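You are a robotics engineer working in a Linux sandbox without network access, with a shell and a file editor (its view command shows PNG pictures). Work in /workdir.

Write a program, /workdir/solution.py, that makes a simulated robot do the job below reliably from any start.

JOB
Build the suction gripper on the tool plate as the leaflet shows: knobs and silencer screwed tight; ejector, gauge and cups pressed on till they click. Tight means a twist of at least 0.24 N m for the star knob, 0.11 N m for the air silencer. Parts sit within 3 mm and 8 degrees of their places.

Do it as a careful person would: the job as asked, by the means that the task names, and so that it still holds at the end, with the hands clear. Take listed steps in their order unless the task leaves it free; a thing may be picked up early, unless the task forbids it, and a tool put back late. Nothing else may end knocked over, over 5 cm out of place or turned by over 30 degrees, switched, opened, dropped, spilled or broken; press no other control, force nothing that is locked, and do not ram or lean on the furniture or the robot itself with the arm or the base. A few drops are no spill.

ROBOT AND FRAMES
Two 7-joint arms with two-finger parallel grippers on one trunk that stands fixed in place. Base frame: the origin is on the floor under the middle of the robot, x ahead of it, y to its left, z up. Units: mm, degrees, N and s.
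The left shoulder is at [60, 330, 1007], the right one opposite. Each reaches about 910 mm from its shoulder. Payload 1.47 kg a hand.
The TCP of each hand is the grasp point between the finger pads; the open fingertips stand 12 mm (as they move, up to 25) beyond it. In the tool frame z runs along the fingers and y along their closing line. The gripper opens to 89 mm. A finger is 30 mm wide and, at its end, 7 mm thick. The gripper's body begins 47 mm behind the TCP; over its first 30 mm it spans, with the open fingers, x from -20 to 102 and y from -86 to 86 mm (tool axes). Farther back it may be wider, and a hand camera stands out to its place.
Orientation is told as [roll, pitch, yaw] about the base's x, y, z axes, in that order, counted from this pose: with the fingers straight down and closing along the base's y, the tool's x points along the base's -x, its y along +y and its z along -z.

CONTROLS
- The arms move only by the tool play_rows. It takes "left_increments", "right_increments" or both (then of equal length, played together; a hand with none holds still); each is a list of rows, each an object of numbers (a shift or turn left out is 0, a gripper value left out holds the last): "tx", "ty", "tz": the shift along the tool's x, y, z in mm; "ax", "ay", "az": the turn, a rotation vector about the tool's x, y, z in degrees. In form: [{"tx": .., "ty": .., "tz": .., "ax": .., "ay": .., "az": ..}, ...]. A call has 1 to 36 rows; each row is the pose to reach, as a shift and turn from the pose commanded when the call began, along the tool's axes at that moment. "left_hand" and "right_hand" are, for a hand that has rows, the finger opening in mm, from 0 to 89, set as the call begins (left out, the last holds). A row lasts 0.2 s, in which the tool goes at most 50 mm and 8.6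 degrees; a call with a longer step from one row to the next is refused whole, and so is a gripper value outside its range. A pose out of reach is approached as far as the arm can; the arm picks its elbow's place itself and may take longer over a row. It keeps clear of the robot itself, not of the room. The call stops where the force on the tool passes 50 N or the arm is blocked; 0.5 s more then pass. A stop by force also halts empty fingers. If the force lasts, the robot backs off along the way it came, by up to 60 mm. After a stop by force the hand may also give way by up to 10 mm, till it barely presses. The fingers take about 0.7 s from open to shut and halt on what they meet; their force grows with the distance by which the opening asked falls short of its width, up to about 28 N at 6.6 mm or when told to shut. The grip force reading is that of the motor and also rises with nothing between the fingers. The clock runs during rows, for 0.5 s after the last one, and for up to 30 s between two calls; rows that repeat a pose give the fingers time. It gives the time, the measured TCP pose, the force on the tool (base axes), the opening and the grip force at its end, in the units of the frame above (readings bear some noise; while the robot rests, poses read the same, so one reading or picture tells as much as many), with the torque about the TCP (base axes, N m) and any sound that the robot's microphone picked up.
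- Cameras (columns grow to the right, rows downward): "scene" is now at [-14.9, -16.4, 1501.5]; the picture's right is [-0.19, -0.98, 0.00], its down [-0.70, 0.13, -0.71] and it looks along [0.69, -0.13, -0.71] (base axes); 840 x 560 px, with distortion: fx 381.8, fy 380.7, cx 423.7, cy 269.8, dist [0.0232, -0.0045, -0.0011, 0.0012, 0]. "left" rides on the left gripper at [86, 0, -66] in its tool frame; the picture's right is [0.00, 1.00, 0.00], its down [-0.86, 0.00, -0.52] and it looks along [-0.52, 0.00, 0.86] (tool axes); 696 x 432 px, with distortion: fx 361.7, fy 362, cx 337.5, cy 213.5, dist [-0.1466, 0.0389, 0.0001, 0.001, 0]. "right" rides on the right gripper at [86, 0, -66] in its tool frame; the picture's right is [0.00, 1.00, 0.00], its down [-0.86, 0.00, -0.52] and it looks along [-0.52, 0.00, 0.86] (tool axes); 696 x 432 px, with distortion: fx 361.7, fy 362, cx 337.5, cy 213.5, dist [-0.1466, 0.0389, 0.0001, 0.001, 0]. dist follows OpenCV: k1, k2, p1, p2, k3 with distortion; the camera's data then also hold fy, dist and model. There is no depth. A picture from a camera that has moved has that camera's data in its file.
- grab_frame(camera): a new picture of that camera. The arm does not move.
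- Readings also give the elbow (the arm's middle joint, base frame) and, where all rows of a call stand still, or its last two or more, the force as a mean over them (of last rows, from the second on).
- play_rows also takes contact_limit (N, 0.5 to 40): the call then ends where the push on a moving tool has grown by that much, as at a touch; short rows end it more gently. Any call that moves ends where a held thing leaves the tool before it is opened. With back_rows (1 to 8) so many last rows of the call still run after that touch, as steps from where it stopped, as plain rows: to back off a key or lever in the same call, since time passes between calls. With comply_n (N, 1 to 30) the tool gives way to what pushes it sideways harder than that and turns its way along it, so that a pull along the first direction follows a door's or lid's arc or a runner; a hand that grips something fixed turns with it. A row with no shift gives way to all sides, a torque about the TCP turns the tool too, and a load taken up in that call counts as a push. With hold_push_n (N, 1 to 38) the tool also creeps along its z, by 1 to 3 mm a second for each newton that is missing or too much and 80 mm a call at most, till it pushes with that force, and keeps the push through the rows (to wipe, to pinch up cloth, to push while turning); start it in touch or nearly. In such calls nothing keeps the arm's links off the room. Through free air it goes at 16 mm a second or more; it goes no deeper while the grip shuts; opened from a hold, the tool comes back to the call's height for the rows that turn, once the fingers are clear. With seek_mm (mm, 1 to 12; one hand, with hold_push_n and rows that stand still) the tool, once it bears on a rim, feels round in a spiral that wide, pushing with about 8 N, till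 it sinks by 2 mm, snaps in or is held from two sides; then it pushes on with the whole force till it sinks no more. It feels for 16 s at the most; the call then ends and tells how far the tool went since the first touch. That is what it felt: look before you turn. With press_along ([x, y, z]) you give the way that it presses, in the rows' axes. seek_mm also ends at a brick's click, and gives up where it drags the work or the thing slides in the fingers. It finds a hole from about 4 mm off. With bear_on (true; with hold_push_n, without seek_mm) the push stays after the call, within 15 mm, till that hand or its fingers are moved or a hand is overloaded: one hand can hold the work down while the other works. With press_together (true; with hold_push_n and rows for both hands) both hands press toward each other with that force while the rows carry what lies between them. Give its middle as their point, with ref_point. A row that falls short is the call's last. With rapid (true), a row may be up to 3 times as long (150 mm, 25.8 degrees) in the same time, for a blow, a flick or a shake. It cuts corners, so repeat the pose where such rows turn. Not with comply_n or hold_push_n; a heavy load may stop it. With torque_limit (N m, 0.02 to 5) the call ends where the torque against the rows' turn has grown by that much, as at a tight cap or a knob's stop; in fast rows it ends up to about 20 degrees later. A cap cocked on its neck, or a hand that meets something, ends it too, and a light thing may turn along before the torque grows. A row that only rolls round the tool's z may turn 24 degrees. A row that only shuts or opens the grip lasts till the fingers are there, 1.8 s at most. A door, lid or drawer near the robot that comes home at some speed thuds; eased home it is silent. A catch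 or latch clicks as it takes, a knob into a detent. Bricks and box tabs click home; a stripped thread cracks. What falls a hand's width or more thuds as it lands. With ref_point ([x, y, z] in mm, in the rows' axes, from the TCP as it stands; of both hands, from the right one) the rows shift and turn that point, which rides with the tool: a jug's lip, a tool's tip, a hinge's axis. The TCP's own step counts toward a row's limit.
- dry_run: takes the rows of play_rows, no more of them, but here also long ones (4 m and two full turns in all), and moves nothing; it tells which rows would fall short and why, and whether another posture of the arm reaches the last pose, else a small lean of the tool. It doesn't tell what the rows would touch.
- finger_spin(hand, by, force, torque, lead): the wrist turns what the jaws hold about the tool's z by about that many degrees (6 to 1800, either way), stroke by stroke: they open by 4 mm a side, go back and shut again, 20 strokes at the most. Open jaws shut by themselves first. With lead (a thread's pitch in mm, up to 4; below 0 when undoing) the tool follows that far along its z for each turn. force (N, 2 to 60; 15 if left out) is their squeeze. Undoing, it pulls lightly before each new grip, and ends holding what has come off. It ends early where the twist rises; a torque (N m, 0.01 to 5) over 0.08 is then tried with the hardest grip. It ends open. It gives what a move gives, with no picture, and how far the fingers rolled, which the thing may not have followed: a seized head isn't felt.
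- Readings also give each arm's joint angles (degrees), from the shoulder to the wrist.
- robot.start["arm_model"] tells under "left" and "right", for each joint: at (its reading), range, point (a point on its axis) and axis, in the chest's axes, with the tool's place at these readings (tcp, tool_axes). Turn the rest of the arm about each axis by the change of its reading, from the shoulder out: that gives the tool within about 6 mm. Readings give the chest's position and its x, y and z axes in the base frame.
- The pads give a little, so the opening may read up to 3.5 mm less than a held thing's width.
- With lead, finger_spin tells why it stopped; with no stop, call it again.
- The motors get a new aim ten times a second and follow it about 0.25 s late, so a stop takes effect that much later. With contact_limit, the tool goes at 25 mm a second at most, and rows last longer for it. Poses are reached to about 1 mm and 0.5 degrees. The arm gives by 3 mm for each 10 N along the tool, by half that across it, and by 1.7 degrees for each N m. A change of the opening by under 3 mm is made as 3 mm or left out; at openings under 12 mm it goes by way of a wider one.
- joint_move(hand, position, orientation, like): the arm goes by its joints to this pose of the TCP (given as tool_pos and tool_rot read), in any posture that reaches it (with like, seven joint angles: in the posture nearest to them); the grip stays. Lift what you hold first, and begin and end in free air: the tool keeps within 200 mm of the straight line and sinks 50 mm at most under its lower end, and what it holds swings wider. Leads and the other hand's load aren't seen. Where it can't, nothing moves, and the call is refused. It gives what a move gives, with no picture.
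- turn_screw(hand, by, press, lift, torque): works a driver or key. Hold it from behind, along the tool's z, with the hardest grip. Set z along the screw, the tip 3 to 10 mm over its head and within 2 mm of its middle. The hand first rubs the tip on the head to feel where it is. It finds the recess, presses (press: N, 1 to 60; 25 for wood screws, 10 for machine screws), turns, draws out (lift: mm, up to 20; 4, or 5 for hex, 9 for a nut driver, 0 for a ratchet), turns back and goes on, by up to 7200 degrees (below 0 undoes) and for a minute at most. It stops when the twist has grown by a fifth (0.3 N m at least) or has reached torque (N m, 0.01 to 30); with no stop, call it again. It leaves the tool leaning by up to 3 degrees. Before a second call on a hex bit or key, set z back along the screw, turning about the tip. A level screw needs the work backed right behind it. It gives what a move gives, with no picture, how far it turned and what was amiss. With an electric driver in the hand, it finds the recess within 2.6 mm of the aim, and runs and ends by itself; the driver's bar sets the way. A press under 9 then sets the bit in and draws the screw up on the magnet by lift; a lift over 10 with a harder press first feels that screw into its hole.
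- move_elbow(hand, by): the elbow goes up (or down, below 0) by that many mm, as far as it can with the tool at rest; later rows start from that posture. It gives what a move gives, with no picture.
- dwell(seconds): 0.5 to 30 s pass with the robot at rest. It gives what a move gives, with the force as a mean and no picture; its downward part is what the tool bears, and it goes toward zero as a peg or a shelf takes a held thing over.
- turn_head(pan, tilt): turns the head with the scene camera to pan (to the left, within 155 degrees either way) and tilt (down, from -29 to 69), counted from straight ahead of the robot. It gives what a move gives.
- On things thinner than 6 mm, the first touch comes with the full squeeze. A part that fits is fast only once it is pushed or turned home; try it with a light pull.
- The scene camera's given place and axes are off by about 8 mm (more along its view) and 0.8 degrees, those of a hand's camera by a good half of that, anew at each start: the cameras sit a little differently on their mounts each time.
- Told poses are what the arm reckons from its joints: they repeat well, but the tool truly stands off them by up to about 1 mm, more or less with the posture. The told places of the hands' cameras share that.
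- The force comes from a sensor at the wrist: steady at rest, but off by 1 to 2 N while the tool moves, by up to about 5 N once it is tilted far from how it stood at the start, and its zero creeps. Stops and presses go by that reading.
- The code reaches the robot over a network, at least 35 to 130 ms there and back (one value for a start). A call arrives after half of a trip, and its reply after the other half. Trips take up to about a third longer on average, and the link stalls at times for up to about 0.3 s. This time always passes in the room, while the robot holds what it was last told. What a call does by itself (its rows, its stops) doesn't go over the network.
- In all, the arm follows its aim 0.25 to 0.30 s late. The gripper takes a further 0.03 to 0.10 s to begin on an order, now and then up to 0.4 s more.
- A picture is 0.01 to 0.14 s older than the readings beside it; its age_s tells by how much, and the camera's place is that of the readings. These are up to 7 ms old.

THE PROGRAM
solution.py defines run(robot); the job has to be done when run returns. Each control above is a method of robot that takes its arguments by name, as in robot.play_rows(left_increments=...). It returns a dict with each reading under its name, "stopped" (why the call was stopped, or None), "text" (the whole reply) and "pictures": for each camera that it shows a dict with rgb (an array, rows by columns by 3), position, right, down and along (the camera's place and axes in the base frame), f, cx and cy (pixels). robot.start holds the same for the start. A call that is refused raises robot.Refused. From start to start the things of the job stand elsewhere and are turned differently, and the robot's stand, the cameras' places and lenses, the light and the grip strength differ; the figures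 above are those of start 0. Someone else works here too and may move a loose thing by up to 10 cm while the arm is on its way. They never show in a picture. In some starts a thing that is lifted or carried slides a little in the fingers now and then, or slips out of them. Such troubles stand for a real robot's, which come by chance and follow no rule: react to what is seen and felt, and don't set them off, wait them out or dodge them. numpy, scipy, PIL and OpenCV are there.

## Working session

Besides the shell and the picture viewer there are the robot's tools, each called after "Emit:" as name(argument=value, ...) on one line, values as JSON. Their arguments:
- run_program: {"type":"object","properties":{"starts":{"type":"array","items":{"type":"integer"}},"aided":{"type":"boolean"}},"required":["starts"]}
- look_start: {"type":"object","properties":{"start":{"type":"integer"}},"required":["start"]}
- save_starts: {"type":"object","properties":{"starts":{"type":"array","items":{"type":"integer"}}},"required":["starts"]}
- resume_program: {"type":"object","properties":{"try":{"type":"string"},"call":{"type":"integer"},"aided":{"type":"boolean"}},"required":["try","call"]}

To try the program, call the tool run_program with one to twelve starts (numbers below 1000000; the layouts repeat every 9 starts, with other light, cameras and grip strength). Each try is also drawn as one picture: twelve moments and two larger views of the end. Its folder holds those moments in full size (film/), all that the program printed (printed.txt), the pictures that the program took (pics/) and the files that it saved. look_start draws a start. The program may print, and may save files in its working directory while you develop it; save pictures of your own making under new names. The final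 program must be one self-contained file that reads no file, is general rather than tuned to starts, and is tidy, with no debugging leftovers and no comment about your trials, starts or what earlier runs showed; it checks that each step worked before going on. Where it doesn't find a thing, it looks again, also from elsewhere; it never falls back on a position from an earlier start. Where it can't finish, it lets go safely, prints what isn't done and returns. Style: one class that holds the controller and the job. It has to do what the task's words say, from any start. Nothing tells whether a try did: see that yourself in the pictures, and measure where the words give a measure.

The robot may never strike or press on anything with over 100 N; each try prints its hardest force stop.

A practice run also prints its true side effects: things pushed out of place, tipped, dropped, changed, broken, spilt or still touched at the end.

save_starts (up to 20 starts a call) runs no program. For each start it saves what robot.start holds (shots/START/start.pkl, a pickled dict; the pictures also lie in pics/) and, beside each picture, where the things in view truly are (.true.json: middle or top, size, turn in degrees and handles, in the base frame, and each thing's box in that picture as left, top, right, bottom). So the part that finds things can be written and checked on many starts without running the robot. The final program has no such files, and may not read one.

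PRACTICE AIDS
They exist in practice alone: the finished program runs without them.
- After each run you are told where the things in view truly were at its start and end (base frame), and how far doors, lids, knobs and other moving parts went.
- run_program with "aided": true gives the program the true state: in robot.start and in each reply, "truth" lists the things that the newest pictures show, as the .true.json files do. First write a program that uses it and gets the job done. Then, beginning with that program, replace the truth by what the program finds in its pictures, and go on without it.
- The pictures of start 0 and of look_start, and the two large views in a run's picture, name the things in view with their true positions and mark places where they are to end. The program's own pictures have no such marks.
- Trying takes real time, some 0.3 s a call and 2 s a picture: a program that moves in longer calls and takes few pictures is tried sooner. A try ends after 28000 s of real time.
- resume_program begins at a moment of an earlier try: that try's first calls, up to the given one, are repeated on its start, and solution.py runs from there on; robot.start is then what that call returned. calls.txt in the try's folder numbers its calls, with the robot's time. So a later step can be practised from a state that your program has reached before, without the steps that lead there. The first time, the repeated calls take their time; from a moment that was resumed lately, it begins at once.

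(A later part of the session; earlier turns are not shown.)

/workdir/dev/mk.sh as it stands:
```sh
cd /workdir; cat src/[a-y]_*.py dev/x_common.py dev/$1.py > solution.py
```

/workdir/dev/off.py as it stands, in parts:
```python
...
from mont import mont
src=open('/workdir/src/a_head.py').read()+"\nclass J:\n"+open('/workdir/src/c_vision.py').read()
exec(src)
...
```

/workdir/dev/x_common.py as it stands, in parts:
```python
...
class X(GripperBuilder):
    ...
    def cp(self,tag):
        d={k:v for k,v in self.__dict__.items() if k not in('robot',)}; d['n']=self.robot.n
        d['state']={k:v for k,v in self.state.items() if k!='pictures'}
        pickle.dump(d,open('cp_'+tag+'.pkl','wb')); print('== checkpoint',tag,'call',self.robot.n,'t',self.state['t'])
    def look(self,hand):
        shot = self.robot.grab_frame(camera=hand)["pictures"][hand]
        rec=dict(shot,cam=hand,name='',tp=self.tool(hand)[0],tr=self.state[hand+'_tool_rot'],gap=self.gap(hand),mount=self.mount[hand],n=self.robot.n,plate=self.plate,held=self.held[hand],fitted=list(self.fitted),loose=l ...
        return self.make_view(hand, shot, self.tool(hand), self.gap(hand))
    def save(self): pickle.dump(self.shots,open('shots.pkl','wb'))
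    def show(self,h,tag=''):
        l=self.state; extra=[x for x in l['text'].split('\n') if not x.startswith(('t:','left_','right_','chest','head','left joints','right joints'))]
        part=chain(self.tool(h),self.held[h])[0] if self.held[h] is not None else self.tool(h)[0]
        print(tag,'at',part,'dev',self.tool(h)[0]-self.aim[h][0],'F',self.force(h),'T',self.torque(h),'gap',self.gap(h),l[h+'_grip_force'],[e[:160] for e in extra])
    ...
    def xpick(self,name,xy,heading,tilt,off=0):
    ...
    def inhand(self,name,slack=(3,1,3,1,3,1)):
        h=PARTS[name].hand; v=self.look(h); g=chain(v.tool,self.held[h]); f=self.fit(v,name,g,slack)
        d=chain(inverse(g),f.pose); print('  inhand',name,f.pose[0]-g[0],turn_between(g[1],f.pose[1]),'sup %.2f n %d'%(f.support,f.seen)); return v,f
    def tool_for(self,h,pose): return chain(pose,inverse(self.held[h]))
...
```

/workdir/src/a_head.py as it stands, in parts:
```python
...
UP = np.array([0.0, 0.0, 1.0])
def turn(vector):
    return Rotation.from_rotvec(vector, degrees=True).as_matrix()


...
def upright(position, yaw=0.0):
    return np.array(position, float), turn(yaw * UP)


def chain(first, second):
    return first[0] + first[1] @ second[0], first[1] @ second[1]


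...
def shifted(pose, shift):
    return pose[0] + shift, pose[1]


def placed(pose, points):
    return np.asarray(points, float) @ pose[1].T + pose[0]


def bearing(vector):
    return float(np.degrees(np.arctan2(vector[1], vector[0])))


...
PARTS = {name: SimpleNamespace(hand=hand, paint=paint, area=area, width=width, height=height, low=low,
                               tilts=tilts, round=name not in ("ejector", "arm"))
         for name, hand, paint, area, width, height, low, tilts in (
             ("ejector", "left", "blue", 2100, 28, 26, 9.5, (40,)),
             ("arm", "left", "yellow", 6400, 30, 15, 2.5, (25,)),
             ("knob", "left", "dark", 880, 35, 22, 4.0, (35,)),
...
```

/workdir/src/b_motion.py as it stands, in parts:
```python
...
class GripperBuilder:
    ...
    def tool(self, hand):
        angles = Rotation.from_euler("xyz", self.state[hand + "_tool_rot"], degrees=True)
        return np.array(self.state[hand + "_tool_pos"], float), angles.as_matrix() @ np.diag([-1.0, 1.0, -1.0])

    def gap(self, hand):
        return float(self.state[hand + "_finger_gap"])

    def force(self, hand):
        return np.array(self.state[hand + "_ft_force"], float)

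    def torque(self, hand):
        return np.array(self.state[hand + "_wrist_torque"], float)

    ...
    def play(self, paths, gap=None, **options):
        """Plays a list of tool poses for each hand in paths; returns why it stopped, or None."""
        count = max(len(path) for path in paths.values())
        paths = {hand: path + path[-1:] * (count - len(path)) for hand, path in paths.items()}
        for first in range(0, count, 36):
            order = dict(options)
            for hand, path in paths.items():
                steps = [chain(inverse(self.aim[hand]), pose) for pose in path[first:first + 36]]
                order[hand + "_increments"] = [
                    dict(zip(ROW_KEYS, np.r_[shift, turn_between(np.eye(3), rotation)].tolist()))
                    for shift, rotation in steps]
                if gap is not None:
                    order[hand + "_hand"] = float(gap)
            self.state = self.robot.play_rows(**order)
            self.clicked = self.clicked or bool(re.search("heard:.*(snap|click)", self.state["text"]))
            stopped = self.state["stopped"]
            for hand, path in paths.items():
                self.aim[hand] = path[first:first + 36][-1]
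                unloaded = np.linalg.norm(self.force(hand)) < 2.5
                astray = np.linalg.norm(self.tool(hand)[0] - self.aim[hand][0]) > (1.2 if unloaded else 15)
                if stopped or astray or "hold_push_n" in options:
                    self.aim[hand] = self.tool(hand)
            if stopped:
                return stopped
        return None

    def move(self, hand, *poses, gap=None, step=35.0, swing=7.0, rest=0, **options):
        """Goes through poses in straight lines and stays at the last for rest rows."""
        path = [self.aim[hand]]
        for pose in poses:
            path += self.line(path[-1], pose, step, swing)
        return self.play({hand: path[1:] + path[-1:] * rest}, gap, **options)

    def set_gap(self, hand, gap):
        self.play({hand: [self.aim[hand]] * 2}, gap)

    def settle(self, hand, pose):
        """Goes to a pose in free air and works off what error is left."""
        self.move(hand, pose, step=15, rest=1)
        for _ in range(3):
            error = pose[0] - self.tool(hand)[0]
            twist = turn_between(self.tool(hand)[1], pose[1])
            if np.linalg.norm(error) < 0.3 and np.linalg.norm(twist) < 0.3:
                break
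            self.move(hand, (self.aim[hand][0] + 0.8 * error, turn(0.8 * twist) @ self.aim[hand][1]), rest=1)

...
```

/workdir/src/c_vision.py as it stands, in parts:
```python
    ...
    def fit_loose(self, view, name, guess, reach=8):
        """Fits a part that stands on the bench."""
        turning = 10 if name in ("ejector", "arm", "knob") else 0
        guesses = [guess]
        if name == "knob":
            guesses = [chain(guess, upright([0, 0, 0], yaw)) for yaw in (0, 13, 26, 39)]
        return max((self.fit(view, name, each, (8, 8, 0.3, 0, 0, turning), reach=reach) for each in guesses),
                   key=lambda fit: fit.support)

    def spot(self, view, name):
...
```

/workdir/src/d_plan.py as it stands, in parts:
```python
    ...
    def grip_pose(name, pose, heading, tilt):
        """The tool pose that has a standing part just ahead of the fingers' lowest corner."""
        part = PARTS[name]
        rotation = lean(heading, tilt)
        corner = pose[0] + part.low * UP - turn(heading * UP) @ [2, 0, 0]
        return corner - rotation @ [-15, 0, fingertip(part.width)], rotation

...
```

View /workdir/pics/m.png

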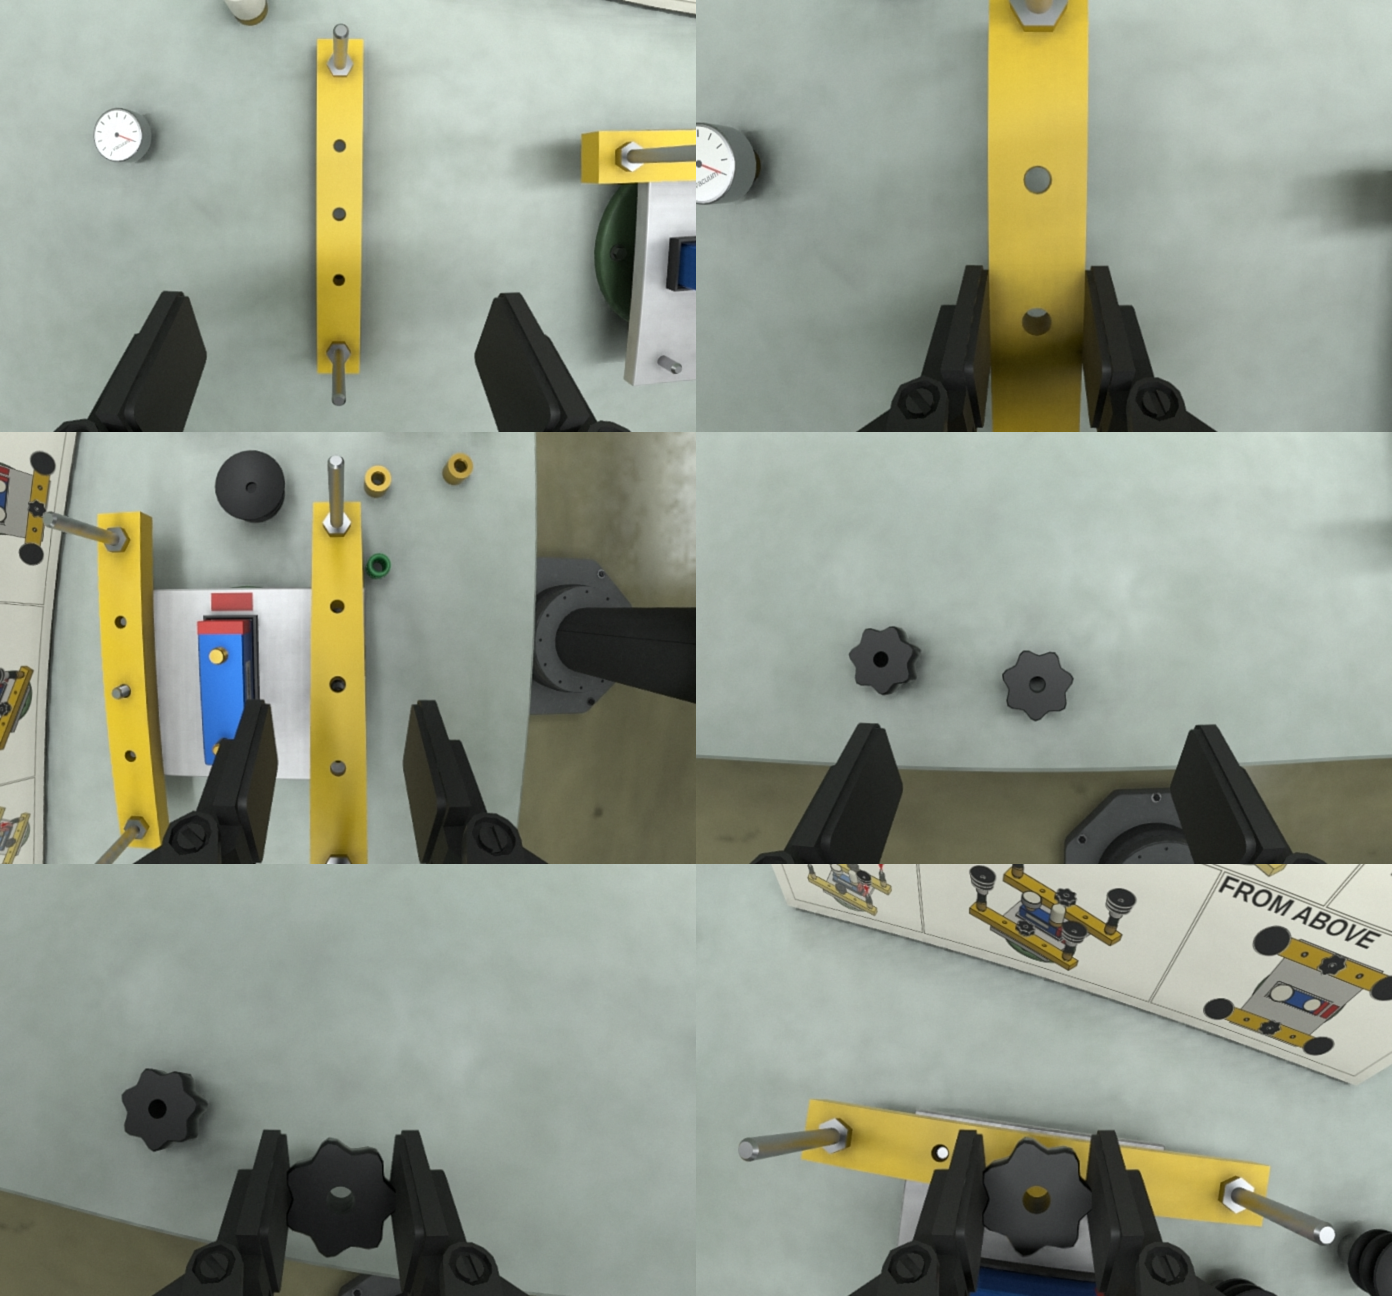

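```bash
cd /workdir && python3 - <<'E'
s=open('src/c_vision.py').read()
s=s.replace('''            guesses = [chain(guess, upright([0, 0, 0], yaw)) for yaw in (0, 13, 26, 39)]
''','''            guesses = [chain(guess, upright([0, 0, 0], yaw)) for yaw in (0, 13, 26, 39)]
        if name == "arm":
            guesses = [chain(guess, upright([along, 0, 0])) for along in (0, -4, 4, -8, 8, -13, 13)]
''')
open('src/c_vision.py','w').write(s)
E
cat >> dev/x_common.py <<'E'
    def screw(self,h,c,first,span,tight,width,name,maxn=45):
        for s in range(maxn):
            a0=self.aim[h]
            r=self.play({h:[about(a0,c,-a) for a in np.linspace(0,span,13)[1:]]+[about(a0,c,-span)]*2},torque_limit=tight); self.show(h,'turned %d %.1f'%(s,bearing(self.tool(h)[1][:,2])))
            if r: return
            self.play({h:[self.aim[h]]*2},width+10)
            if s==0: self.held[h]=None
            self.move(h,shifted(self.aim[h],(first-self.aim[h][0][2])*UP)) if s==0 else None
            a1=self.aim[h]; self.play({h:[about(a1,c,a) for a in np.linspace(0,span,11)[1:]]})
            self.set_gap(h,0)
def about(pose,c,a):
    R=turn(a*UP); return c+R@(pose[0]-c),R@pose[1]
E
cat > dev/x3.py <<'E'
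def run(robot):
    j=X(robot,('008_start0','arm2')); h='left'
    try:
        j.move(h,shifted(j.aim[h],UP*40))
        j.xpick('arm',[750,245],-3,25); j.inhand('arm')
        tgt=chain(j.plate,upright([-70,0,0],-90)); T=j.tool_for(h,tgt)
        j.move(h,shifted(j.aim[h],UP*110),shifted(T,UP*105),rest=2)
        j.settle(h,shifted(T,UP*32)); j.show(h,'above')
        j.move(h,shifted(j.aim[h],-UP*36),step=3,contact_limit=5); j.show(h,'touch')
        j.set_gap(h,44); j.held[h]=None; j.move(h,shifted(T,UP*110),rest=2,gap=None); v=j.look(h)
        j.fitted.append(('arm',tgt))
        j.cp('arm3')
        j.xpick('knob',[532,306],0,35); v,f=j.inhand('knob',(3,1,3,1,3,10)); 
        c=placed(j.plate,[70.4,0,26]); cur=chain(j.aim[h],j.held[h]); hd=bearing(j.aim[h][1][:,2])
        tgt=(c,turn((8-hd)*UP)@cur[1]); T=j.tool_for(h,tgt)
        j.move(h,shifted(j.aim[h],UP*130),shifted(T,UP*100),shifted(T,UP*25),rest=2)
        j.settle(h,shifted(T,UP*8)); j.show(h,'above')
        j.move(h,shifted(j.aim[h],-UP*14),step=2,contact_limit=4); j.show(h,'touch')
        j.move(h,shifted(j.aim[h],-UP*3),rest=2); j.show(h,'push')
        j.screw(h,c,T[0][2]-10,77.1,0.15,35,'knob')
        j.cp('tight')
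        for i in range(14):
            j.play({h:[about(j.aim[h],c,-2)]*4}); j.show(h,'more %.1f'%bearing(j.tool(h)[1][:,2]))
    finally: j.save()
E
sh dev/mk.sh x3
```

```text
(no output)
```

Emit:
resume_program(try="008_start0", call=88)

```text
start 0: the program ran to its end; ended at 292 s after 87 calls; force stops 0; side effects: sg arm0 is still touched; sg knob0 is still touched; picture: runs/010_start0/film.png
truly, at the start (base frame, mm): cup arm middle [673.0, 124.0, 778.0], turned 30.0 degrees; guide bush middle [611.0, -167.0, 748.0], turned 86.0 degrees; coil spring middle [611.0, -103.0, 753.0], turned 106.0 degrees; guide bush middle [550.0, -179.0, 748.0], turned 103.0 degrees; coil spring middle [529.0, -226.0, 753.0], turned 95.0 degrees; cup arm middle [750.0, 245.0, 778.0], turned -3.0 degrees; guide bush middle [530.0, -301.0, 748.0], turned 67.0 degrees; coil spring middle [656.0, -265.0, 753.0], turned 64.0 degrees; guide bush middle [550.0, -356.0, 748.0], turned 119.0 degrees; coil spring middle [749.0, -297.0, 753.0], turned 79.0 degrees; star knob middle [532.0, 306.0, 751.0], turned 61.0 degrees; suction cup middle [739.0, -249.0, 760.0], turned 88.0 degrees; suction cup middle [587.0, -254.0, 760.0], turned 85.0 degrees; star knob middle [544.0, 388.0, 751.0], turned 120.0 degrees; suction cup middle [700.0, -155.0, 760.0], turned 113.0 degrees; suction cup middle [719.0, -365.0, 760.0], turned 117.0 degrees
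truly, at the end (base frame, mm): cup arm middle [780.0, -20.0, 823.0], turned -90.0 degrees; guide bush middle [611.0, -167.0, 748.0], turned 86.0 degrees; coil spring middle [611.0, -103.0, 753.0], turned 106.0 degrees; guide bush middle [550.0, -179.0, 748.0], turned 103.0 degrees; coil spring middle [529.0, -226.0, 753.0], turned 95.0 degrees; cup arm middle [640.0, -20.0, 823.0], turned -90.0 degrees; guide bush middle [530.0, -301.0, 748.0], turned 67.0 degrees; coil spring middle [656.0, -265.0, 753.0], turned 64.0 degrees; guide bush middle [550.0, -356.0, 748.0], turned 119.0 degrees; coil spring middle [749.0, -297.0, 753.0], turned 79.0 degrees; star knob middle [780.0, -20.0, 817.0], turned 93.0 degrees; suction cup middle [739.0, -249.0, 760.0], turned 88.0 degrees; suction cup middle [587.0, -254.0, 760.0], turned 85.0 degrees; star knob middle [544.0, 388.0, 751.0], turned 120.0 degrees; suction cup middle [700.0, -155.0, 760.0], turned 113.0 degrees; suction cup middle [719.0, -365.0, 760.0], turned 117.0 degrees
5] gap 33.8 27.8 []
turned 3 -69.2 at [777.5 -14.6 829.4] dev [-0.08 -0.28 -0.3 ] F [ 0.  -2.6 -0.6] T [-0.04 -0.05 -0.02] gap 35.3 27.9 []
turned 4 -68.7 at [777.5 -14.2 830. ] dev [-0.08  0.12  0.3 ] F [-0.2  0.4 -0.4] T [-0.07 -0.06  0.  ] gap 34.6 27.9 []
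turned 5 -68.7 at [777.6 -14.3 829.7] dev [-0.01 -0.29 -0.2 ] F [-0.2 -2.4 -0.1] T [ 0.02 -0.07  0.03] gap 35.3 27.5 []
turned 6 -68.6 at [777.5 -14.2 829.8] dev [-0.11 -0.19 -0.1 ] F [-0.4 -2.4 -0.1] T [-0.01 -0.1   0.04] gap 34.9 27.7 []
turned 7 -69.2 at [777.5 -14.4 829.9] dev [-0.11 -0.39  0.  ] F [ 1.  -1.8  0. ] T [-0.07 -0.1   0.03] gap 34.9 27.2 []
turned 8 -32.6 at [774.4 -16.6 829.4] dev [0. 0. 0.] F [ 0.5  0.4 -0.4] T [-0.06 -0.03 -0.05] gap 35.3 27.6 ['stopped in row 7 (left hand): the torque grew by the amount asked; the commanded pose is now the measured one']
== checkpoint tight call 161 t 272.9
more -34.2 at [774.5 -16.4 829.4] dev [-0.02  0.01  0.  ] F [-0.1  0.1 -0.2] T [-0.05 -0.04  0.03] gap 35.3 27.4 []
more -36.1 at [774.6 -16.3 829.4] dev [-0.05 -0.07  0.  ] F [-0.2  0.1 -0.5] T [-0.04 -0.1   0.06] gap 35.3 27.5 []
more -38.3 at [774.7 -16.1 829.4] dev [-0.09 -0.05  0.  ] F [ 0.1  0.4 -0.4] T [-0.06 -0.05  0.01] gap 35.3 27.5 []
more -40.2 at [774.6 -15.8 829.3] dev [-0.33  0.07 -0.1 ] F [-0.3  0.  -0.5] T [-0.03 -0.05  0.05] gap 35.3 27.4 []
more -42.4 at [774.7 -15.6 829.3] dev [-0.38  0.1  -0.1 ] F [-0.3 -0.1 -0.5] T [-0.04 -0.09  0.05] gap 35.3 28.1 []
more -44.0 at [774.9 -15.5 829.3] dev [-0.33  0.04 -0.1 ] F [-0.4  0.7 -0.6] T [-0.07 -0.1   0.06] gap 35.3 27.8 []
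more -46.2 at [775.  -15.3 829.3] dev [-0.39  0.08 -0.1 ] F [-0.6  0.3 -0.6] T [-0.05 -0.1   0.07] gap 35.3 28.5 []
more -48.3 at [775.4 -15.2 829.5] dev [-0.16  0.02  0.1 ] F [-0.3  0.   0.2] T [ 0.02 -0.02  0.06] gap 35.3 27.9 []
more -50.2 at [775.6 -15.1 829.5] dev [-0.13 -0.03  0.1 ] F [-0.2  0.1  0. ] T [ 0.   -0.02  0.05] gap 35.3 28.1 []
more -52.3 at [775.8 -14.9 829.5] dev [-0.11  0.03  0.1 ] F [0.  0.4 0. ] T [-0.03 -0.04  0.06] gap 35.3 28.1 []
more -54.2 at [775.9 -14.8 829.4] dev [-0.19 -0.    0.  ] F [-0.4  0.2 -0.1] T [-0.01 -0.05  0.06] gap 35.3 28.1 []
more -56.1 at [776.  -14.7 829.4] dev [-0.27 -0.03  0.  ] F [-0.3  0.6 -0.2] T [-0.06 -0.04  0.04] gap 35.3 27.3 []
more -58.0 at [776.2 -14.6 829.4] dev [-0.26 -0.06  0.  ] F [-0.4 -0.2  0.4] T [ 0.06 -0.07  0.07] gap 35.3 27.7 []
more -59.9 at [776.4 -14.5 829.4] dev [-0.25 -0.07  0.  ] F [-0.3  0.2 -0.1] T [ 0.02 -0.04  0.07] gap 35.3 27.4 []
```

```bash
cd /workdir && cat runs/010_start0/printed.txt | cut -c1-200 | head -48
```

```text
down at [750.3 244.8 771.5] dev [ 0.23 -0.09 -0.38] F [-0.3  0.5 -0.6] T [-0.05 -0.1  -0.03] gap 43.9 0.0 []
shut at [749.13 244.94 740.6 ] dev [ 0.03 -0.09 -0.58] F [ 0.2  0.5 -0.5] T [-0.06 -0.35 -0.01] gap 29.9 28.0 []
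lifted at [749.63 246.04 779.2 ] dev [-0.01  0.74 -1.26] F [-0.2  0.1 -4.1] T [-0.02 -0.1   0.  ] gap 29.9 27.9 []
  inhand arm [ 0.2 -0.   0.1] [ 0.21 -0.48  0.01] sup 0.88 n 146
above at [638.95 -20.48 816.7 ] dev [-0.08 -0.26 -0.81] F [-0.4  0.4 -3.6] T [-0.07 -0.07  0.02] gap 29.9 27.9 []
touch at [639.7  -20.18 786.  ] dev [0. 0. 0.] F [ 0.2 -0.2 -2.9] T [ 0.01 -0.11  0.06] gap 29.9 27.9 ["stopped in row 12 (left hand): the force on the tool changed by as much as was asked; the comman
== checkpoint arm3 call 109 t 170.1
down at [528.1 305.4 771.8] dev [-0.26  0.51  0.35] F [-0.4  0.3 -0.9] T [-0.02 -0.13 -0.03] gap 49.0 0.1 []
shut at [531.19 305.69 740.22] dev [-0.16  0.31  0.35] F [-0.2  0.5 -0.4] T [-0.04 -0.1  -0.03] gap 34.9 27.4 []
lifted at [530.9  305.24 781.24] dev [-0.16 -0.48  0.61] F [-0.4  0.4 -0.9] T [-0.03 -0.13 -0.03] gap 34.9 27.7 []
  inhand knob [ 0.12 -0.03  0.98] [0.19 1.52 0.12] sup 0.71 n 119
above at [780.59 -19.75 818.51] dev [ 0.24 -0.09  0.12] F [-0.3  0.2 -1. ] T [-0.01 -0.11 -0.02] gap 34.9 27.7 []
touch at [779.39 -19.94 808.71] dev [0. 0. 0.] F [-0.8  0.5 -0.7] T [-0.05 -0.11 -0.03] gap 34.9 27.4 ["stopped in row 6 (left hand): the force on the tool changed by as much as was asked; the command
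push at [779.33 -19.9  808.71] dev [0. 0. 3.] F [-5.4  2.3  3.1] T [ 0.01 -0.04  0.01] gap 34.9 27.4 []
turned 0 -69.0 at [779.88 -19.62 808.31] dev [ 0.03 -0.08  2.6 ] F [-5.3  1.7  3.7] T [0.01 0.19 0.02] gap 34.9 27.7 []
turned 1 -68.7 at [778.3 -16.7 829.5] dev [-0.14 -0.42 -0.2 ] F [ 0.8 -3.4 -0.1] T [-0.16 -0.02  0.05] gap 35.3 27.8 []
turned 2 -68.6 at [777.6 -14.8 829.3] dev [-1.  -1.   0.5] F [-2.5 -1.5  0.5] T [0.01 0.1  0.05] gap 33.8 27.8 []
turned 3 -69.2 at [777.5 -14.6 829.4] dev [-0.08 -0.28 -0.3 ] F [ 0.  -2.6 -0.6] T [-0.04 -0.05 -0.02] gap 35.3 27.9 []
turned 4 -68.7 at [777.5 -14.2 830. ] dev [-0.08  0.12  0.3 ] F [-0.2  0.4 -0.4] T [-0.07 -0.06  0.  ] gap 34.6 27.9 []
turned 5 -68.7 at [777.6 -14.3 829.7] dev [-0.01 -0.29 -0.2 ] F [-0.2 -2.4 -0.1] T [ 0.02 -0.07  0.03] gap 35.3 27.5 []
turned 6 -68.6 at [777.5 -14.2 829.8] dev [-0.11 -0.19 -0.1 ] F [-0.4 -2.4 -0.1] T [-0.01 -0.1   0.04] gap 34.9 27.7 []
turned 7 -69.2 at [777.5 -14.4 829.9] dev [-0.11 -0.39  0.  ] F [ 1.  -1.8  0. ] T [-0.07 -0.1   0.03] gap 34.9 27.2 []
turned 8 -32.6 at [774.4 -16.6 829.4] dev [0. 0. 0.] F [ 0.5  0.4 -0.4] T [-0.06 -0.03 -0.05] gap 35.3 27.6 ['stopped in row 7 (left hand): the torque grew by the amount asked; the commanded pose is n
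== checkpoint tight call 161 t 272.9
more -34.2 at [774.5 -16.4 829.4] dev [-0.02  0.01  0.  ] F [-0.1  0.1 -0.2] T [-0.05 -0.04  0.03] gap 35.3 27.4 []
more -36.1 at [774.6 -16.3 829.4] dev [-0.05 -0.07  0.  ] F [-0.2  0.1 -0.5] T [-0.04 -0.1   0.06] gap 35.3 27.5 []
more -38.3 at [774.7 -16.1 829.4] dev [-0.09 -0.05  0.  ] F [ 0.1  0.4 -0.4] T [-0.06 -0.05  0.01] gap 35.3 27.5 []
more -40.2 at [774.6 -15.8 829.3] dev [-0.33  0.07 -0.1 ] F [-0.3  0.  -0.5] T [-0.03 -0.05  0.05] gap 35.3 27.4 []
more -42.4 at [774.7 -15.6 829.3] dev [-0.38  0.1  -0.1 ] F [-0.3 -0.1 -0.5] T [-0.04 -0.09  0.05] gap 35.3 28.1 []
more -44.0 at [774.9 -15.5 829.3] dev [-0.33  0.04 -0.1 ] F [-0.4  0.7 -0.6] T [-0.07 -0.1   0.06] gap 35.3 27.8 []
more -46.2 at [775.  -15.3 829.3] dev [-0.39  0.08 -0.1 ] F [-0.6  0.3 -0.6] T [-0.05 -0.1   0.07] gap 35.3 28.5 []
more -48.3 at [775.4 -15.2 829.5] dev [-0.16  0.02  0.1 ] F [-0.3  0.   0.2] T [ 0.02 -0.02  0.06] gap 35.3 27.9 []
more -50.2 at [775.6 -15.1 829.5] dev [-0.13 -0.03  0.1 ] F [-0.2  0.1  0. ] T [ 0.   -0.02  0.05] gap 35.3 28.1 []
more -52.3 at [775.8 -14.9 829.5] dev [-0.11  0.03  0.1 ] F [0.  0.4 0. ] T [-0.03 -0.04  0.06] gap 35.3 28.1 []
more -54.2 at [775.9 -14.8 829.4] dev [-0.19 -0.    0.  ] F [-0.4  0.2 -0.1] T [-0.01 -0.05  0.06] gap 35.3 28.1 []
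more -56.1 at [776.  -14.7 829.4] dev [-0.27 -0.03  0.  ] F [-0.3  0.6 -0.2] T [-0.06 -0.04  0.04] gap 35.3 27.3 []
more -58.0 at [776.2 -14.6 829.4] dev [-0.26 -0.06  0.  ] F [-0.4 -0.2  0.4] T [ 0.06 -0.07  0.07] gap 35.3 27.7 []
more -59.9 at [776.4 -14.5 829.4] dev [-0.25 -0.07  0.  ] F [-0.3  0.2 -0.1] T [ 0.02 -0.04  0.07] gap 35.3 27.4 []
```

```bash
cd /workdir && python3 - <<'E'
s=open('src/b_motion.py').read()
old=s[s.index('            for hand, path in paths.items():\n                self.aim[hand] = path[first'):s.index('            if stopped:\n                return stopped')]
new='''            for hand, path in paths.items():
                start, end, tool = self.aim[hand], path[first:first + 36][-1], self.tool(hand)
                way = end[0] - start[0]
                if stopped and "row's line" in stopped and np.allclose(start[1], end[1], atol=1e-3):
                    self.aim[hand] = shifted(start, way * (way @ (tool[0] - start[0])) / max(way @ way, 1e-9))
                else:
                    self.aim[hand] = tool if stopped else end
'''
s=s.replace(old,new)
s=s.replace('''        self.move(hand, pose, step=15, rest=1)
        for _ in range(3):
''','''        self.move(hand, pose, step=15, rest=1)
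        if np.linalg.norm(self.tool(hand)[0] - pose[0]) > 1.5:
            self.aim[hand] = self.tool(hand)
            self.move(hand, pose, rest=1)
        for _ in range(3):
''')
open('src/b_motion.py','w').write(s)
s=open('dev/x_common.py').read()
s=s[:s.index('    def screw(')]+'''    def screw(self,h,name,c,first,span,tight,maxn=45,top=0.35):
        width=PARTS[name].width; tilt=35
        g0=self.grip_pose(name,upright(c),first,tilt)
        def twist(): return self.torque(h)[2]+np.cross(self.tool(h)[0]-c,self.force(h))[2]/1000
        for s in range(maxn):
            self.play({h:[self.aim[h]]*2},width+10); self.held[h]=None
            now=bearing(self.aim[h][1][:,2])-first
            self.play({h:[about(g0,c,a) for a in np.linspace(now,0,12)[1:]]+[g0]}); z0=twist()
            self.set_gap(h,0); z1=twist()
            r=self.play({h:[about(g0,c,-a) for a in np.linspace(0,span,13)[1:]]+[about(g0,c,-span)]*2},torque_limit=tight); self.show(h,'turned %d %.1f open %.2f shut %.2f now %.2f'%(s,bearing(self.tool(h)[1][:,2]),z0,z1,twist()))
            if r:
                now=bearing(self.aim[h][1][:,2])-first
                for k in range(1,9):
                    self.play({h:[about(g0,c,now-2*k)]*3}); self.show(h,'   more %.1f %.2f'%(bearing(self.tool(h)[1][:,2]),twist()))
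                    if twist()>top: return g0
def about(pose,c,a):
    R=turn(a*UP); return c+R@(pose[0]-c),R@pose[1]
'''
open('dev/x_common.py','w').write(s)
E
cat > dev/x4.py <<'E'
def run(robot):
    j=X(robot,('010_start0','tight')); h='left'
    try:
        c=placed(j.plate,[70,0,16])
        g0=j.screw(h,'knob',c,8,77.1,0.2)
        j.cp('tight')
        for i in range(14):
            j.play({h:[about(j.aim[h],c,-2)]*3}); j.show(h,'more %.1f'%bearing(j.tool(h)[1][:,2]))
    finally: j.save()
E
sh dev/mk.sh x4
```

```text
(no output)
```

Emit:
resume_program(try="010_start0", call=161)

```text
start 0: the program ran to its end; ended at 470 s after 95 calls; force stops 0; side effects: sg knob0 is still touched; picture: runs/011_start0/film.png
truly, at the start (base frame, mm): cup arm middle [673.0, 124.0, 778.0], turned 30.0 degrees; guide bush middle [611.0, -167.0, 748.0], turned 86.0 degrees; coil spring middle [611.0, -103.0, 753.0], turned 106.0 degrees; guide bush middle [550.0, -179.0, 748.0], turned 103.0 degrees; coil spring middle [529.0, -226.0, 753.0], turned 95.0 degrees; cup arm middle [750.0, 245.0, 778.0], turned -3.0 degrees; guide bush middle [530.0, -301.0, 748.0], turned 67.0 degrees; coil spring middle [656.0, -265.0, 753.0], turned 64.0 degrees; guide bush middle [550.0, -356.0, 748.0], turned 119.0 degrees; coil spring middle [749.0, -297.0, 753.0], turned 79.0 degrees; star knob middle [532.0, 306.0, 751.0], turned 61.0 degrees; suction cup middle [739.0, -249.0, 760.0], turned 88.0 degrees; suction cup middle [587.0, -254.0, 760.0], turned 85.0 degrees; star knob middle [544.0, 388.0, 751.0], turned 120.0 degrees; suction cup middle [700.0, -155.0, 760.0], turned 113.0 degrees; suction cup middle [719.0, -365.0, 760.0], turned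 117.0 degrees
truly, at the end (base frame, mm): cup arm middle [780.0, -20.0, 823.0], turned -90.0 degrees; guide bush middle [611.0, -167.0, 748.0], turned 86.0 degrees; coil spring middle [611.0, -103.0, 753.0], turned 106.0 degrees; guide bush middle [550.0, -179.0, 748.0], turned 103.0 degrees; coil spring middle [529.0, -226.0, 753.0], turned 95.0 degrees; cup arm middle [640.0, -20.0, 823.0], turned -90.0 degrees; guide bush middle [530.0, -301.0, 748.0], turned 67.0 degrees; coil spring middle [656.0, -265.0, 753.0], turned 64.0 degrees; guide bush middle [550.0, -356.0, 748.0], turned 119.0 degrees; coil spring middle [749.0, -297.0, 753.0], turned 79.0 degrees; star knob middle [780.0, -20.0, 812.0], turned 25.0 degrees; suction cup middle [739.0, -249.0, 760.0], turned 88.0 degrees; suction cup middle [587.0, -254.0, 760.0], turned 85.0 degrees; star knob middle [544.0, 388.0, 751.0], turned 120.0 degrees; suction cup middle [700.0, -155.0, 760.0], turned 113.0 degrees; suction cup middle [719.0, -365.0, 760.0], turned 117.0 degrees
0.01] gap 35.3 27.3 []
turned 16 -69.3 open -0.03 shut -0.02 now 0.02 at [778.8 -17.2 832.4] dev [ 0.48 -0.22 -0.5 ] F [-0.7  1.4  0. ] T [-0.01 -0.05  0.02] gap 34.6 28.1 []
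turned 17 -68.7 open -0.02 shut -0.00 now 0.00 at [778.7 -17.6 832.5] dev [ 0.38 -0.62 -0.4 ] F [-0.5  0.7  0.6] T [ 0.03 -0.11  0.  ] gap 35.3 28.3 []
turned 18 -68.7 open -0.03 shut 0.01 now 0.00 at [778.7 -17.6 832.3] dev [ 0.38 -0.62 -0.6 ] F [-1.   0.3 -0.3] T [ 0.  -0.1  0. ] gap 34.9 28.2 []
turned 19 -37.0 open -0.04 shut -0.04 now -0.12 at [777.6 -18.4 831.4] dev [0. 0. 0.] F [ 0.7 -0.1 -0.3] T [ 0.09 -0.36 -0.12] gap 34.6 27.1 ['stopped in row 9 (left hand): the torque grew by the amount asked; the commanded pose is now the measured one']
   more -37.6 0.36 at [777.5 -18.3 831.3] dev [ 0.56 -0.32 -1.6 ] F [ 4.2 -2.  -3.8] T [ 0.16 -0.49  0.36] gap 34.6 27.0 []
== checkpoint tight call 242 t 453.1
more -39.8 at [777.6 -18.2 831.3] dev [ 0.59 -0.31 -1.6 ] F [ 3.8 -2.1 -3.8] T [ 0.11 -0.38  0.27] gap 34.6 26.9 []
more -42.0 at [777.7 -18.2 831.4] dev [ 0.61 -0.4  -1.5 ] F [ 4.7 -2.2 -4.4] T [ 0.16 -0.23  0.32] gap 34.6 27.2 []
more -43.8 at [777.7 -18.1 831.4] dev [ 0.53 -0.38 -1.5 ] F [ 4.8 -2.1 -5.6] T [-0.04 -0.46  0.51] gap 34.9 27.2 []
more -45.8 at [777.8 -17.9 831.3] dev [ 0.55 -0.26 -1.6 ] F [-0.2 -0.2 -3.5] T [ 0.1  -0.23  0.13] gap 34.9 27.5 []
more -47.9 at [777.8 -17.9 831.4] dev [ 0.46 -0.33 -1.5 ] F [ 5.9 -1.6 -4.8] T [-0.21  0.22  0.32] gap 34.9 26.8 []
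more -49.8 at [777.7 -18.  831.3] dev [ 0.28 -0.51 -1.6 ] F [ 1.1 -0.5 -3.7] T [0.08 0.05 0.12] gap 34.9 26.9 []
more -51.7 at [777.8 -18.  831.3] dev [ 0.29 -0.58 -1.6 ] F [ 0.8 -0.6 -4. ] T [0.11 0.04 0.13] gap 34.9 26.8 []
more -54.0 at [777.9 -17.9 831.3] dev [ 0.29 -0.54 -1.6 ] F [ 3.7 -2.5 -5.2] T [0.07 0.02 0.43] gap 34.9 27.8 []
more -55.9 at [777.8 -17.5 831.4] dev [ 0.1  -0.21 -1.5 ] F [ 1.6 -0.2 -4.5] T [0.06 0.17 0.25] gap 34.9 27.8 []
more -57.8 at [778.  -17.2 831.8] dev [ 0.2   0.03 -1.1 ] F [ 1.9 -0.4 -6.1] T [ 0.06 -0.21  0.58] gap 35.3 27.5 []
more -60.1 at [778.  -17.  831.8] dev [ 0.1   0.17 -1.1 ] F [ 2.5  0.1 -3.8] T [-0.04  0.22  0.29] gap 35.3 27.8 []
more -62.3 at [777.8 -16.3 831.8] dev [-0.2   0.82 -1.1 ] F [ 3.7 -0.6 -4.7] T [-0.05 -0.06  0.54] gap 35.3 28.6 []
more -64.4 at [778.  -16.1 831.8] dev [-0.1   0.97 -1.1 ] F [-3.   3.2 -1.6] T [0.05 0.15 0.3 ] gap 35.3 28.1 []
more -66.2 at [778.1 -16.1 831.8] dev [-0.1   0.92 -1.1 ] F [-0.3  2.  -0.1] T [ 0.11 -0.13  0.35] gap 35.3 27.6 []
```

```bash
cd /workdir && cat runs/011_start0/printed.txt | cut -c1-190 | head -40
```

```text
turned 0 -68.7 open -0.05 shut -0.05 now 0.04 at [778.3 -16.3 832.4] dev [-0.02  0.68 -0.5 ] F [-0.8  2.9 -0.3] T [-0.02 -0.07  0.04] gap 34.9 28.3 []
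turned 1 -69.2 open -0.04 shut -0.03 now 0.01 at [778.6 -16.8 833. ] dev [0.28 0.18 0.1 ] F [-0.3  1.3  0.3] T [ 0.02 -0.06  0.01] gap 35.3 28.1 []
turned 2 -69.2 open -0.04 shut -0.03 now 0.03 at [778.4 -16.5 832.7] dev [ 0.08  0.48 -0.2 ] F [-1.4  3.5 -0.4] T [-0.01 -0.07  0.03] gap 34.6 27.4 []
turned 3 -68.6 open -0.05 shut -0.05 now 0.01 at [778.5 -16.9 832.5] dev [ 0.18  0.08 -0.4 ] F [-0.4  0.9 -0.1] T [-0.01 -0.08  0.01] gap 35.3 28.4 []
turned 4 -69.3 open -0.04 shut -0.03 now 0.06 at [778.5 -16.4 832.3] dev [ 0.18  0.58 -0.6 ] F [-1.2  2.   0.1] T [ 0.1  -0.06  0.06] gap 34.6 28.0 []
turned 5 -68.7 open -0.04 shut -0.04 now 0.03 at [778.7 -17.2 832.6] dev [ 0.38 -0.22 -0.3 ] F [-0.4  0.4 -0.2] T [-0.02 -0.05  0.03] gap 35.3 28.0 []
turned 6 -68.8 open -0.00 shut -0.02 now 0.01 at [778.4 -16.8 832.6] dev [ 0.08  0.18 -0.3 ] F [-0.9  0.9 -0.3] T [-0.01 -0.11  0.01] gap 34.9 27.6 []
turned 7 -68.7 open -0.04 shut -0.06 now 0.02 at [778.3 -16.6 832.9] dev [-0.02  0.38 -0.  ] F [-1.   2.5  0.1] T [ 0.02 -0.04  0.02] gap 34.9 27.8 []
turned 8 -68.8 open -0.04 shut -0.06 now 0.06 at [778.4 -16.7 832.1] dev [ 0.08  0.28 -0.8 ] F [-1.2  2.6  0.3] T [ 0.08 -0.06  0.06] gap 35.3 27.9 []
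turned 9 -68.9 open -0.00 shut -0.01 now 0.01 at [778.4 -17.3 832. ] dev [ 0.08 -0.32 -0.9 ] F [-0.4  1.   0.1] T [ 0.06 -0.02  0.01] gap 34.6 27.9 []
turned 10 -68.8 open -0.04 shut -0.03 now 0.03 at [778.7 -17.2 832. ] dev [ 0.38 -0.22 -0.9 ] F [-1.   1.   0.1] T [ 0.   -0.1   0.03] gap 35.3 27.8 []
turned 11 -68.6 open -0.04 shut -0.07 now -0.02 at [778.4 -16.8 832.1] dev [ 0.08  0.18 -0.8 ] F [-0.1  1.2  0. ] T [-0.04 -0.02 -0.02] gap 34.6 27.8 []
turned 12 -68.9 open -0.05 shut -0.02 now 0.02 at [778.6 -17.1 832.2] dev [ 0.28 -0.12 -0.7 ] F [-0.4  1.6 -0.1] T [ 0.   -0.08  0.02] gap 35.3 27.4 []
turned 13 -68.7 open -0.02 shut -0.01 now -0.02 at [778.5 -17.1 832.3] dev [ 0.18 -0.12 -0.6 ] F [-0.7  1.4 -0.2] T [-0.01 -0.07 -0.02] gap 35.3 28.2 []
turned 14 -68.7 open -0.03 shut -0.06 now 0.00 at [778.4 -17.2 832. ] dev [ 0.08 -0.22 -0.9 ] F [-1.5  1.4  0.1] T [ 0.01 -0.08  0.  ] gap 34.6 27.9 []
turned 15 -69.0 open -0.01 shut -0.01 now 0.01 at [778.7 -17.  832.3] dev [ 0.38 -0.02 -0.6 ] F [-1.   0.9 -0.1] T [ 0.04 -0.08  0.01] gap 35.3 27.3 []
turned 16 -69.3 open -0.03 shut -0.02 now 0.02 at [778.8 -17.2 832.4] dev [ 0.48 -0.22 -0.5 ] F [-0.7  1.4  0. ] T [-0.01 -0.05  0.02] gap 34.6 28.1 []
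turned 17 -68.7 open -0.02 shut -0.00 now 0.00 at [778.7 -17.6 832.5] dev [ 0.38 -0.62 -0.4 ] F [-0.5  0.7  0.6] T [ 0.03 -0.11  0.  ] gap 35.3 28.3 []
turned 18 -68.7 open -0.03 shut 0.01 now 0.00 at [778.7 -17.6 832.3] dev [ 0.38 -0.62 -0.6 ] F [-1.   0.3 -0.3] T [ 0.  -0.1  0. ] gap 34.9 28.2 []
turned 19 -37.0 open -0.04 shut -0.04 now -0.12 at [777.6 -18.4 831.4] dev [0. 0. 0.] F [ 0.7 -0.1 -0.3] T [ 0.09 -0.36 -0.12] gap 34.6 27.1 ['stopped in row 9 (left hand): the torque grew b
   more -37.6 0.36 at [777.5 -18.3 831.3] dev [ 0.56 -0.32 -1.6 ] F [ 4.2 -2.  -3.8] T [ 0.16 -0.49  0.36] gap 34.6 27.0 []
== checkpoint tight call 242 t 453.1
more -39.8 at [777.6 -18.2 831.3] dev [ 0.59 -0.31 -1.6 ] F [ 3.8 -2.1 -3.8] T [ 0.11 -0.38  0.27] gap 34.6 26.9 []
more -42.0 at [777.7 -18.2 831.4] dev [ 0.61 -0.4  -1.5 ] F [ 4.7 -2.2 -4.4] T [ 0.16 -0.23  0.32] gap 34.6 27.2 []
more -43.8 at [777.7 -18.1 831.4] dev [ 0.53 -0.38 -1.5 ] F [ 4.8 -2.1 -5.6] T [-0.04 -0.46  0.51] gap 34.9 27.2 []
more -45.8 at [777.8 -17.9 831.3] dev [ 0.55 -0.26 -1.6 ] F [-0.2 -0.2 -3.5] T [ 0.1  -0.23  0.13] gap 34.9 27.5 []
more -47.9 at [777.8 -17.9 831.4] dev [ 0.46 -0.33 -1.5 ] F [ 5.9 -1.6 -4.8] T [-0.21  0.22  0.32] gap 34.9 26.8 []
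more -49.8 at [777.7 -18.  831.3] dev [ 0.28 -0.51 -1.6 ] F [ 1.1 -0.5 -3.7] T [0.08 0.05 0.12] gap 34.9 26.9 []
more -51.7 at [777.8 -18.  831.3] dev [ 0.29 -0.58 -1.6 ] F [ 0.8 -0.6 -4. ] T [0.11 0.04 0.13] gap 34.9 26.8 []
more -54.0 at [777.9 -17.9 831.3] dev [ 0.29 -0.54 -1.6 ] F [ 3.7 -2.5 -5.2] T [0.07 0.02 0.43] gap 34.9 27.8 []
more -55.9 at [777.8 -17.5 831.4] dev [ 0.1  -0.21 -1.5 ] F [ 1.6 -0.2 -4.5] T [0.06 0.17 0.25] gap 34.9 27.8 []
more -57.8 at [778.  -17.2 831.8] dev [ 0.2   0.03 -1.1 ] F [ 1.9 -0.4 -6.1] T [ 0.06 -0.21  0.58] gap 35.3 27.5 []
more -60.1 at [778.  -17.  831.8] dev [ 0.1   0.17 -1.1 ] F [ 2.5  0.1 -3.8] T [-0.04  0.22  0.29] gap 35.3 27.8 []
more -62.3 at [777.8 -16.3 831.8] dev [-0.2   0.82 -1.1 ] F [ 3.7 -0.6 -4.7] T [-0.05 -0.06  0.54] gap 35.3 28.6 []
more -64.4 at [778.  -16.1 831.8] dev [-0.1   0.97 -1.1 ] F [-3.   3.2 -1.6] T [0.05 0.15 0.3 ] gap 35.3 28.1 []
more -66.2 at [778.1 -16.1 831.8] dev [-0.1   0.92 -1.1 ] F [-0.3  2.  -0.1] T [ 0.11 -0.13  0.35] gap 35.3 27.6 []
```

```bash
cd /workdir && cat >> dev/x_common.py <<'E'
def truth(j,h,name):
    r=j.robot.grab_frame(camera=h); T=r.get('truth') or []
    if isinstance(T,dict): T=T.get('things',T)
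    return [(t['centre'],t['yaw'],t['tilt'],{k:v for k,v in t.items() if k not in('name','centre','yaw','tilt','size','box','foot_top_z')}) for t in T if name in t['name']]
E
cat > dev/x4.py <<'E'
def run(robot):
    j=X(robot,('011_start0','tight')); h='left'
    try:
        c=placed(j.plate,[70,0,16]); g0=j.grip_pose('knob',upright(c),8,35)
        def probe(tag):
            T=[]
            for k in range(6):
                j.state=j.robot.dwell(seconds=0.5); T.append(j.torque(h)[2])
            print(tag,'%.1f'%bearing(j.tool(h)[1][:,2]),np.array(T),'mean %.2f'%np.mean(T),'F',j.force(h),j.gap(h),truth(j,h,'knob'),[x for x in j.state['text'].split('\n') if 'heard' in x])
        probe('start')
        j.set_gap(h,45); probe('open')
        for rep in range(2):
            now=bearing(j.aim[h][1][:,2])-8
            j.play({h:[about(g0,c,a) for a in np.linspace(now,-2,12)[1:]]}); j.set_gap(h,0); probe('shut')
            for a in range(8,78,6):
                j.play({h:[about(g0,c,-a+3)]+[about(g0,c,-a)]*2}); print([x for x in j.state['text'].split('\n') if 'heard' in x],end=''); probe('more')
            j.set_gap(h,45); probe('open')
    finally: j.save()
E
sh dev/mk.sh x4
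```

```text
(no output)
```

Emit:
resume_program(try="011_start0", call=242, aided=true)

```text
start 0: the program ran to its end; ended at 689 s after 241 calls; force stops 0; side effects: none; picture: runs/012_start0/film.png
truly, at the start (base frame, mm): cup arm middle [673.0, 124.0, 778.0], turned 30.0 degrees; guide bush middle [611.0, -167.0, 748.0], turned 86.0 degrees; coil spring middle [611.0, -103.0, 753.0], turned 106.0 degrees; guide bush middle [550.0, -179.0, 748.0], turned 103.0 degrees; coil spring middle [529.0, -226.0, 753.0], turned 95.0 degrees; cup arm middle [750.0, 245.0, 778.0], turned -3.0 degrees; guide bush middle [530.0, -301.0, 748.0], turned 67.0 degrees; coil spring middle [656.0, -265.0, 753.0], turned 64.0 degrees; guide bush middle [550.0, -356.0, 748.0], turned 119.0 degrees; coil spring middle [749.0, -297.0, 753.0], turned 79.0 degrees; star knob middle [532.0, 306.0, 751.0], turned 61.0 degrees; suction cup middle [739.0, -249.0, 760.0], turned 88.0 degrees; suction cup middle [587.0, -254.0, 760.0], turned 85.0 degrees; star knob middle [544.0, 388.0, 751.0], turned 120.0 degrees; suction cup middle [700.0, -155.0, 760.0], turned 113.0 degrees; suction cup middle [719.0, -365.0, 760.0], turned 117.0 degrees
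truly, at the end (base frame, mm): cup arm middle [780.0, -20.0, 823.0], turned -90.0 degrees; guide bush middle [611.0, -167.0, 748.0], turned 86.0 degrees; coil spring middle [611.0, -103.0, 753.0], turned 106.0 degrees; guide bush middle [550.0, -179.0, 748.0], turned 103.0 degrees; coil spring middle [529.0, -226.0, 753.0], turned 95.0 degrees; cup arm middle [640.0, -20.0, 823.0], turned -90.0 degrees; guide bush middle [530.0, -301.0, 748.0], turned 67.0 degrees; coil spring middle [656.0, -265.0, 753.0], turned 64.0 degrees; guide bush middle [550.0, -356.0, 748.0], turned 119.0 degrees; coil spring middle [749.0, -297.0, 753.0], turned 79.0 degrees; star knob middle [780.0, -20.0, 812.0], turned 17.0 degrees; suction cup middle [739.0, -249.0, 760.0], turned 88.0 degrees; suction cup middle [587.0, -254.0, 760.0], turned 85.0 degrees; star knob middle [544.0, 388.0, 751.0], turned 120.0 degrees; suction cup middle [700.0, -155.0, 760.0], turned 113.0 degrees; suction cup middle [719.0, -365.0, 760.0], turned 117.0 degrees
21.0, 0, {})] []
[]more -41.2 [ 0.2  -0.01 -0.01 -0.04  0.1   0.35] mean 0.10 F [2.4 1.6 0.2] 35.3 [([780.0, -20.0, 812.0], 21.0, 0, {})] []
[]more -47.6 [ 0.36  0.06  0.14 -0.13 -0.02  0.19] mean 0.10 F [ 3.6  1.6 -0.2] 34.9 [([780.0, -20.0, 812.0], 21.0, 0, {})] []
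[]more -53.4 [-0.13  0.    0.42 -0.11 -0.06 -0.16] mean -0.01 F [-1.8  4.6 -0.1] 34.6 [([780.0, -20.0, 812.0], 21.0, 0, {})] []
[]more -59.1 [ 0.6   0.62  0.14 -0.15  0.13  0.66] mean 0.33 F [4.4 1.6 0.1] 34.9 [([780.0, -20.0, 812.0], 20.0, 0, {})] []
[]more -65.3 [ 0.47  0.33  0.3  -0.03  0.05  0.35] mean 0.25 F [ 4.4  1.8 -0.1] 35.3 [([780.0, -20.0, 812.0], 20.0, 0, {})] []
open -65.3 [0.06 0.08 0.06 0.08 0.07 0.08] mean 0.07 F [-0.7 -0.3  0.3] 44.6 [([780.0, -20.0, 812.0], 20.0, 0, {})] []
shut 6.3 [-0.42  0.43  0.29  0.35 -0.31  0.18] mean 0.09 F [-2.5  1.3  0.1] 34.6 [([780.0, -20.0, 812.0], 20.0, 0, {})] []
[]more 0.8 [0.26 0.41 0.14 0.46 0.26 0.16] mean 0.28 F [ 3.3 -0.2 -0.2] 34.6 [([780.0, -20.0, 812.0], 19.0, 0, {})] []
[]more -5.3 [0.22 0.17 0.19 0.22 0.14 0.24] mean 0.20 F [-2.   0.3  0.1] 35.3 [([780.0, -20.0, 812.0], 19.0, 0, {})] []
[]more -11.4 [0.11 0.16 0.13 0.   0.27 0.  ] mean 0.11 F [ 3.1  1.7 -0.4] 35.3 [([780.0, -20.0, 812.0], 19.0, 0, {})] []
[]more -17.5 [ 0.19  0.08  0.16  0.06 -0.06  0.08] mean 0.09 F [-0.1  2.9  0.5] 35.3 [([780.0, -20.0, 812.0], 18.0, 0, {})] []
[]more -23.6 [ 0.14  0.15 -0.05 -0.03  0.    0.08] mean 0.05 F [-3.8  4.8 -0.4] 34.6 [([780.0, -20.0, 812.0], 18.0, 0, {})] []
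[]more -28.9 [ 0.48  0.42  0.32  0.27 -0.09  0.07] mean 0.24 F [ 1.   2.7 -0.4] 34.6 [([780.0, -20.0, 812.0], 18.0, 0, {})] []
[]more -35.2 [0.54 0.47 0.4  0.   0.09 0.05] mean 0.26 F [ 1.1  2.8 -0.3] 35.3 [([780.0, -20.0, 812.0], 18.0, 0, {})] []
[]more -41.5 [-0.01 -0.03 -0.02  0.17  0.17 -0.13] mean 0.03 F [ 1.7  3.4 -0.1] 35.3 [([780.0, -20.0, 812.0], 17.0, 0, {})] []
[]more -47.6 [ 0.5   0.05 -0.06  0.   -0.05 -0.14] mean 0.05 F [ 0.8  3.5 -0.2] 35.3 [([780.0, -20.0, 812.0], 17.0, 0, {})] []
[]more -53.9 [-0.16 -0.3   0.12 -0.04  0.2   0.09] mean -0.01 F [ 2.8  2.8 -0.2] 34.9 [([780.0, -20.0, 812.0], 17.0, 0, {})] []
[]more -59.7 [ 0.42  0.39 -0.03  0.56 -0.19  0.47] mean 0.27 F [ 2.7  3.4 -0.1] 34.6 [([780.0, -20.0, 812.0], 17.0, 0, {})] []
[]more -65.0 [0.04 0.18 0.57 0.34 0.   0.16] mean 0.21 F [ 5.4  2.3 -0.3] 34.9 [([780.0, -20.0, 812.0], 17.0, 0, {})] []
open -65.5 [0.03 0.03 0.04 0.05 0.03 0.03] mean 0.04 F [-0.5  0.1 -0.1] 44.6 [([780.0, -20.0, 812.0], 17.0, 0, {})] []
```

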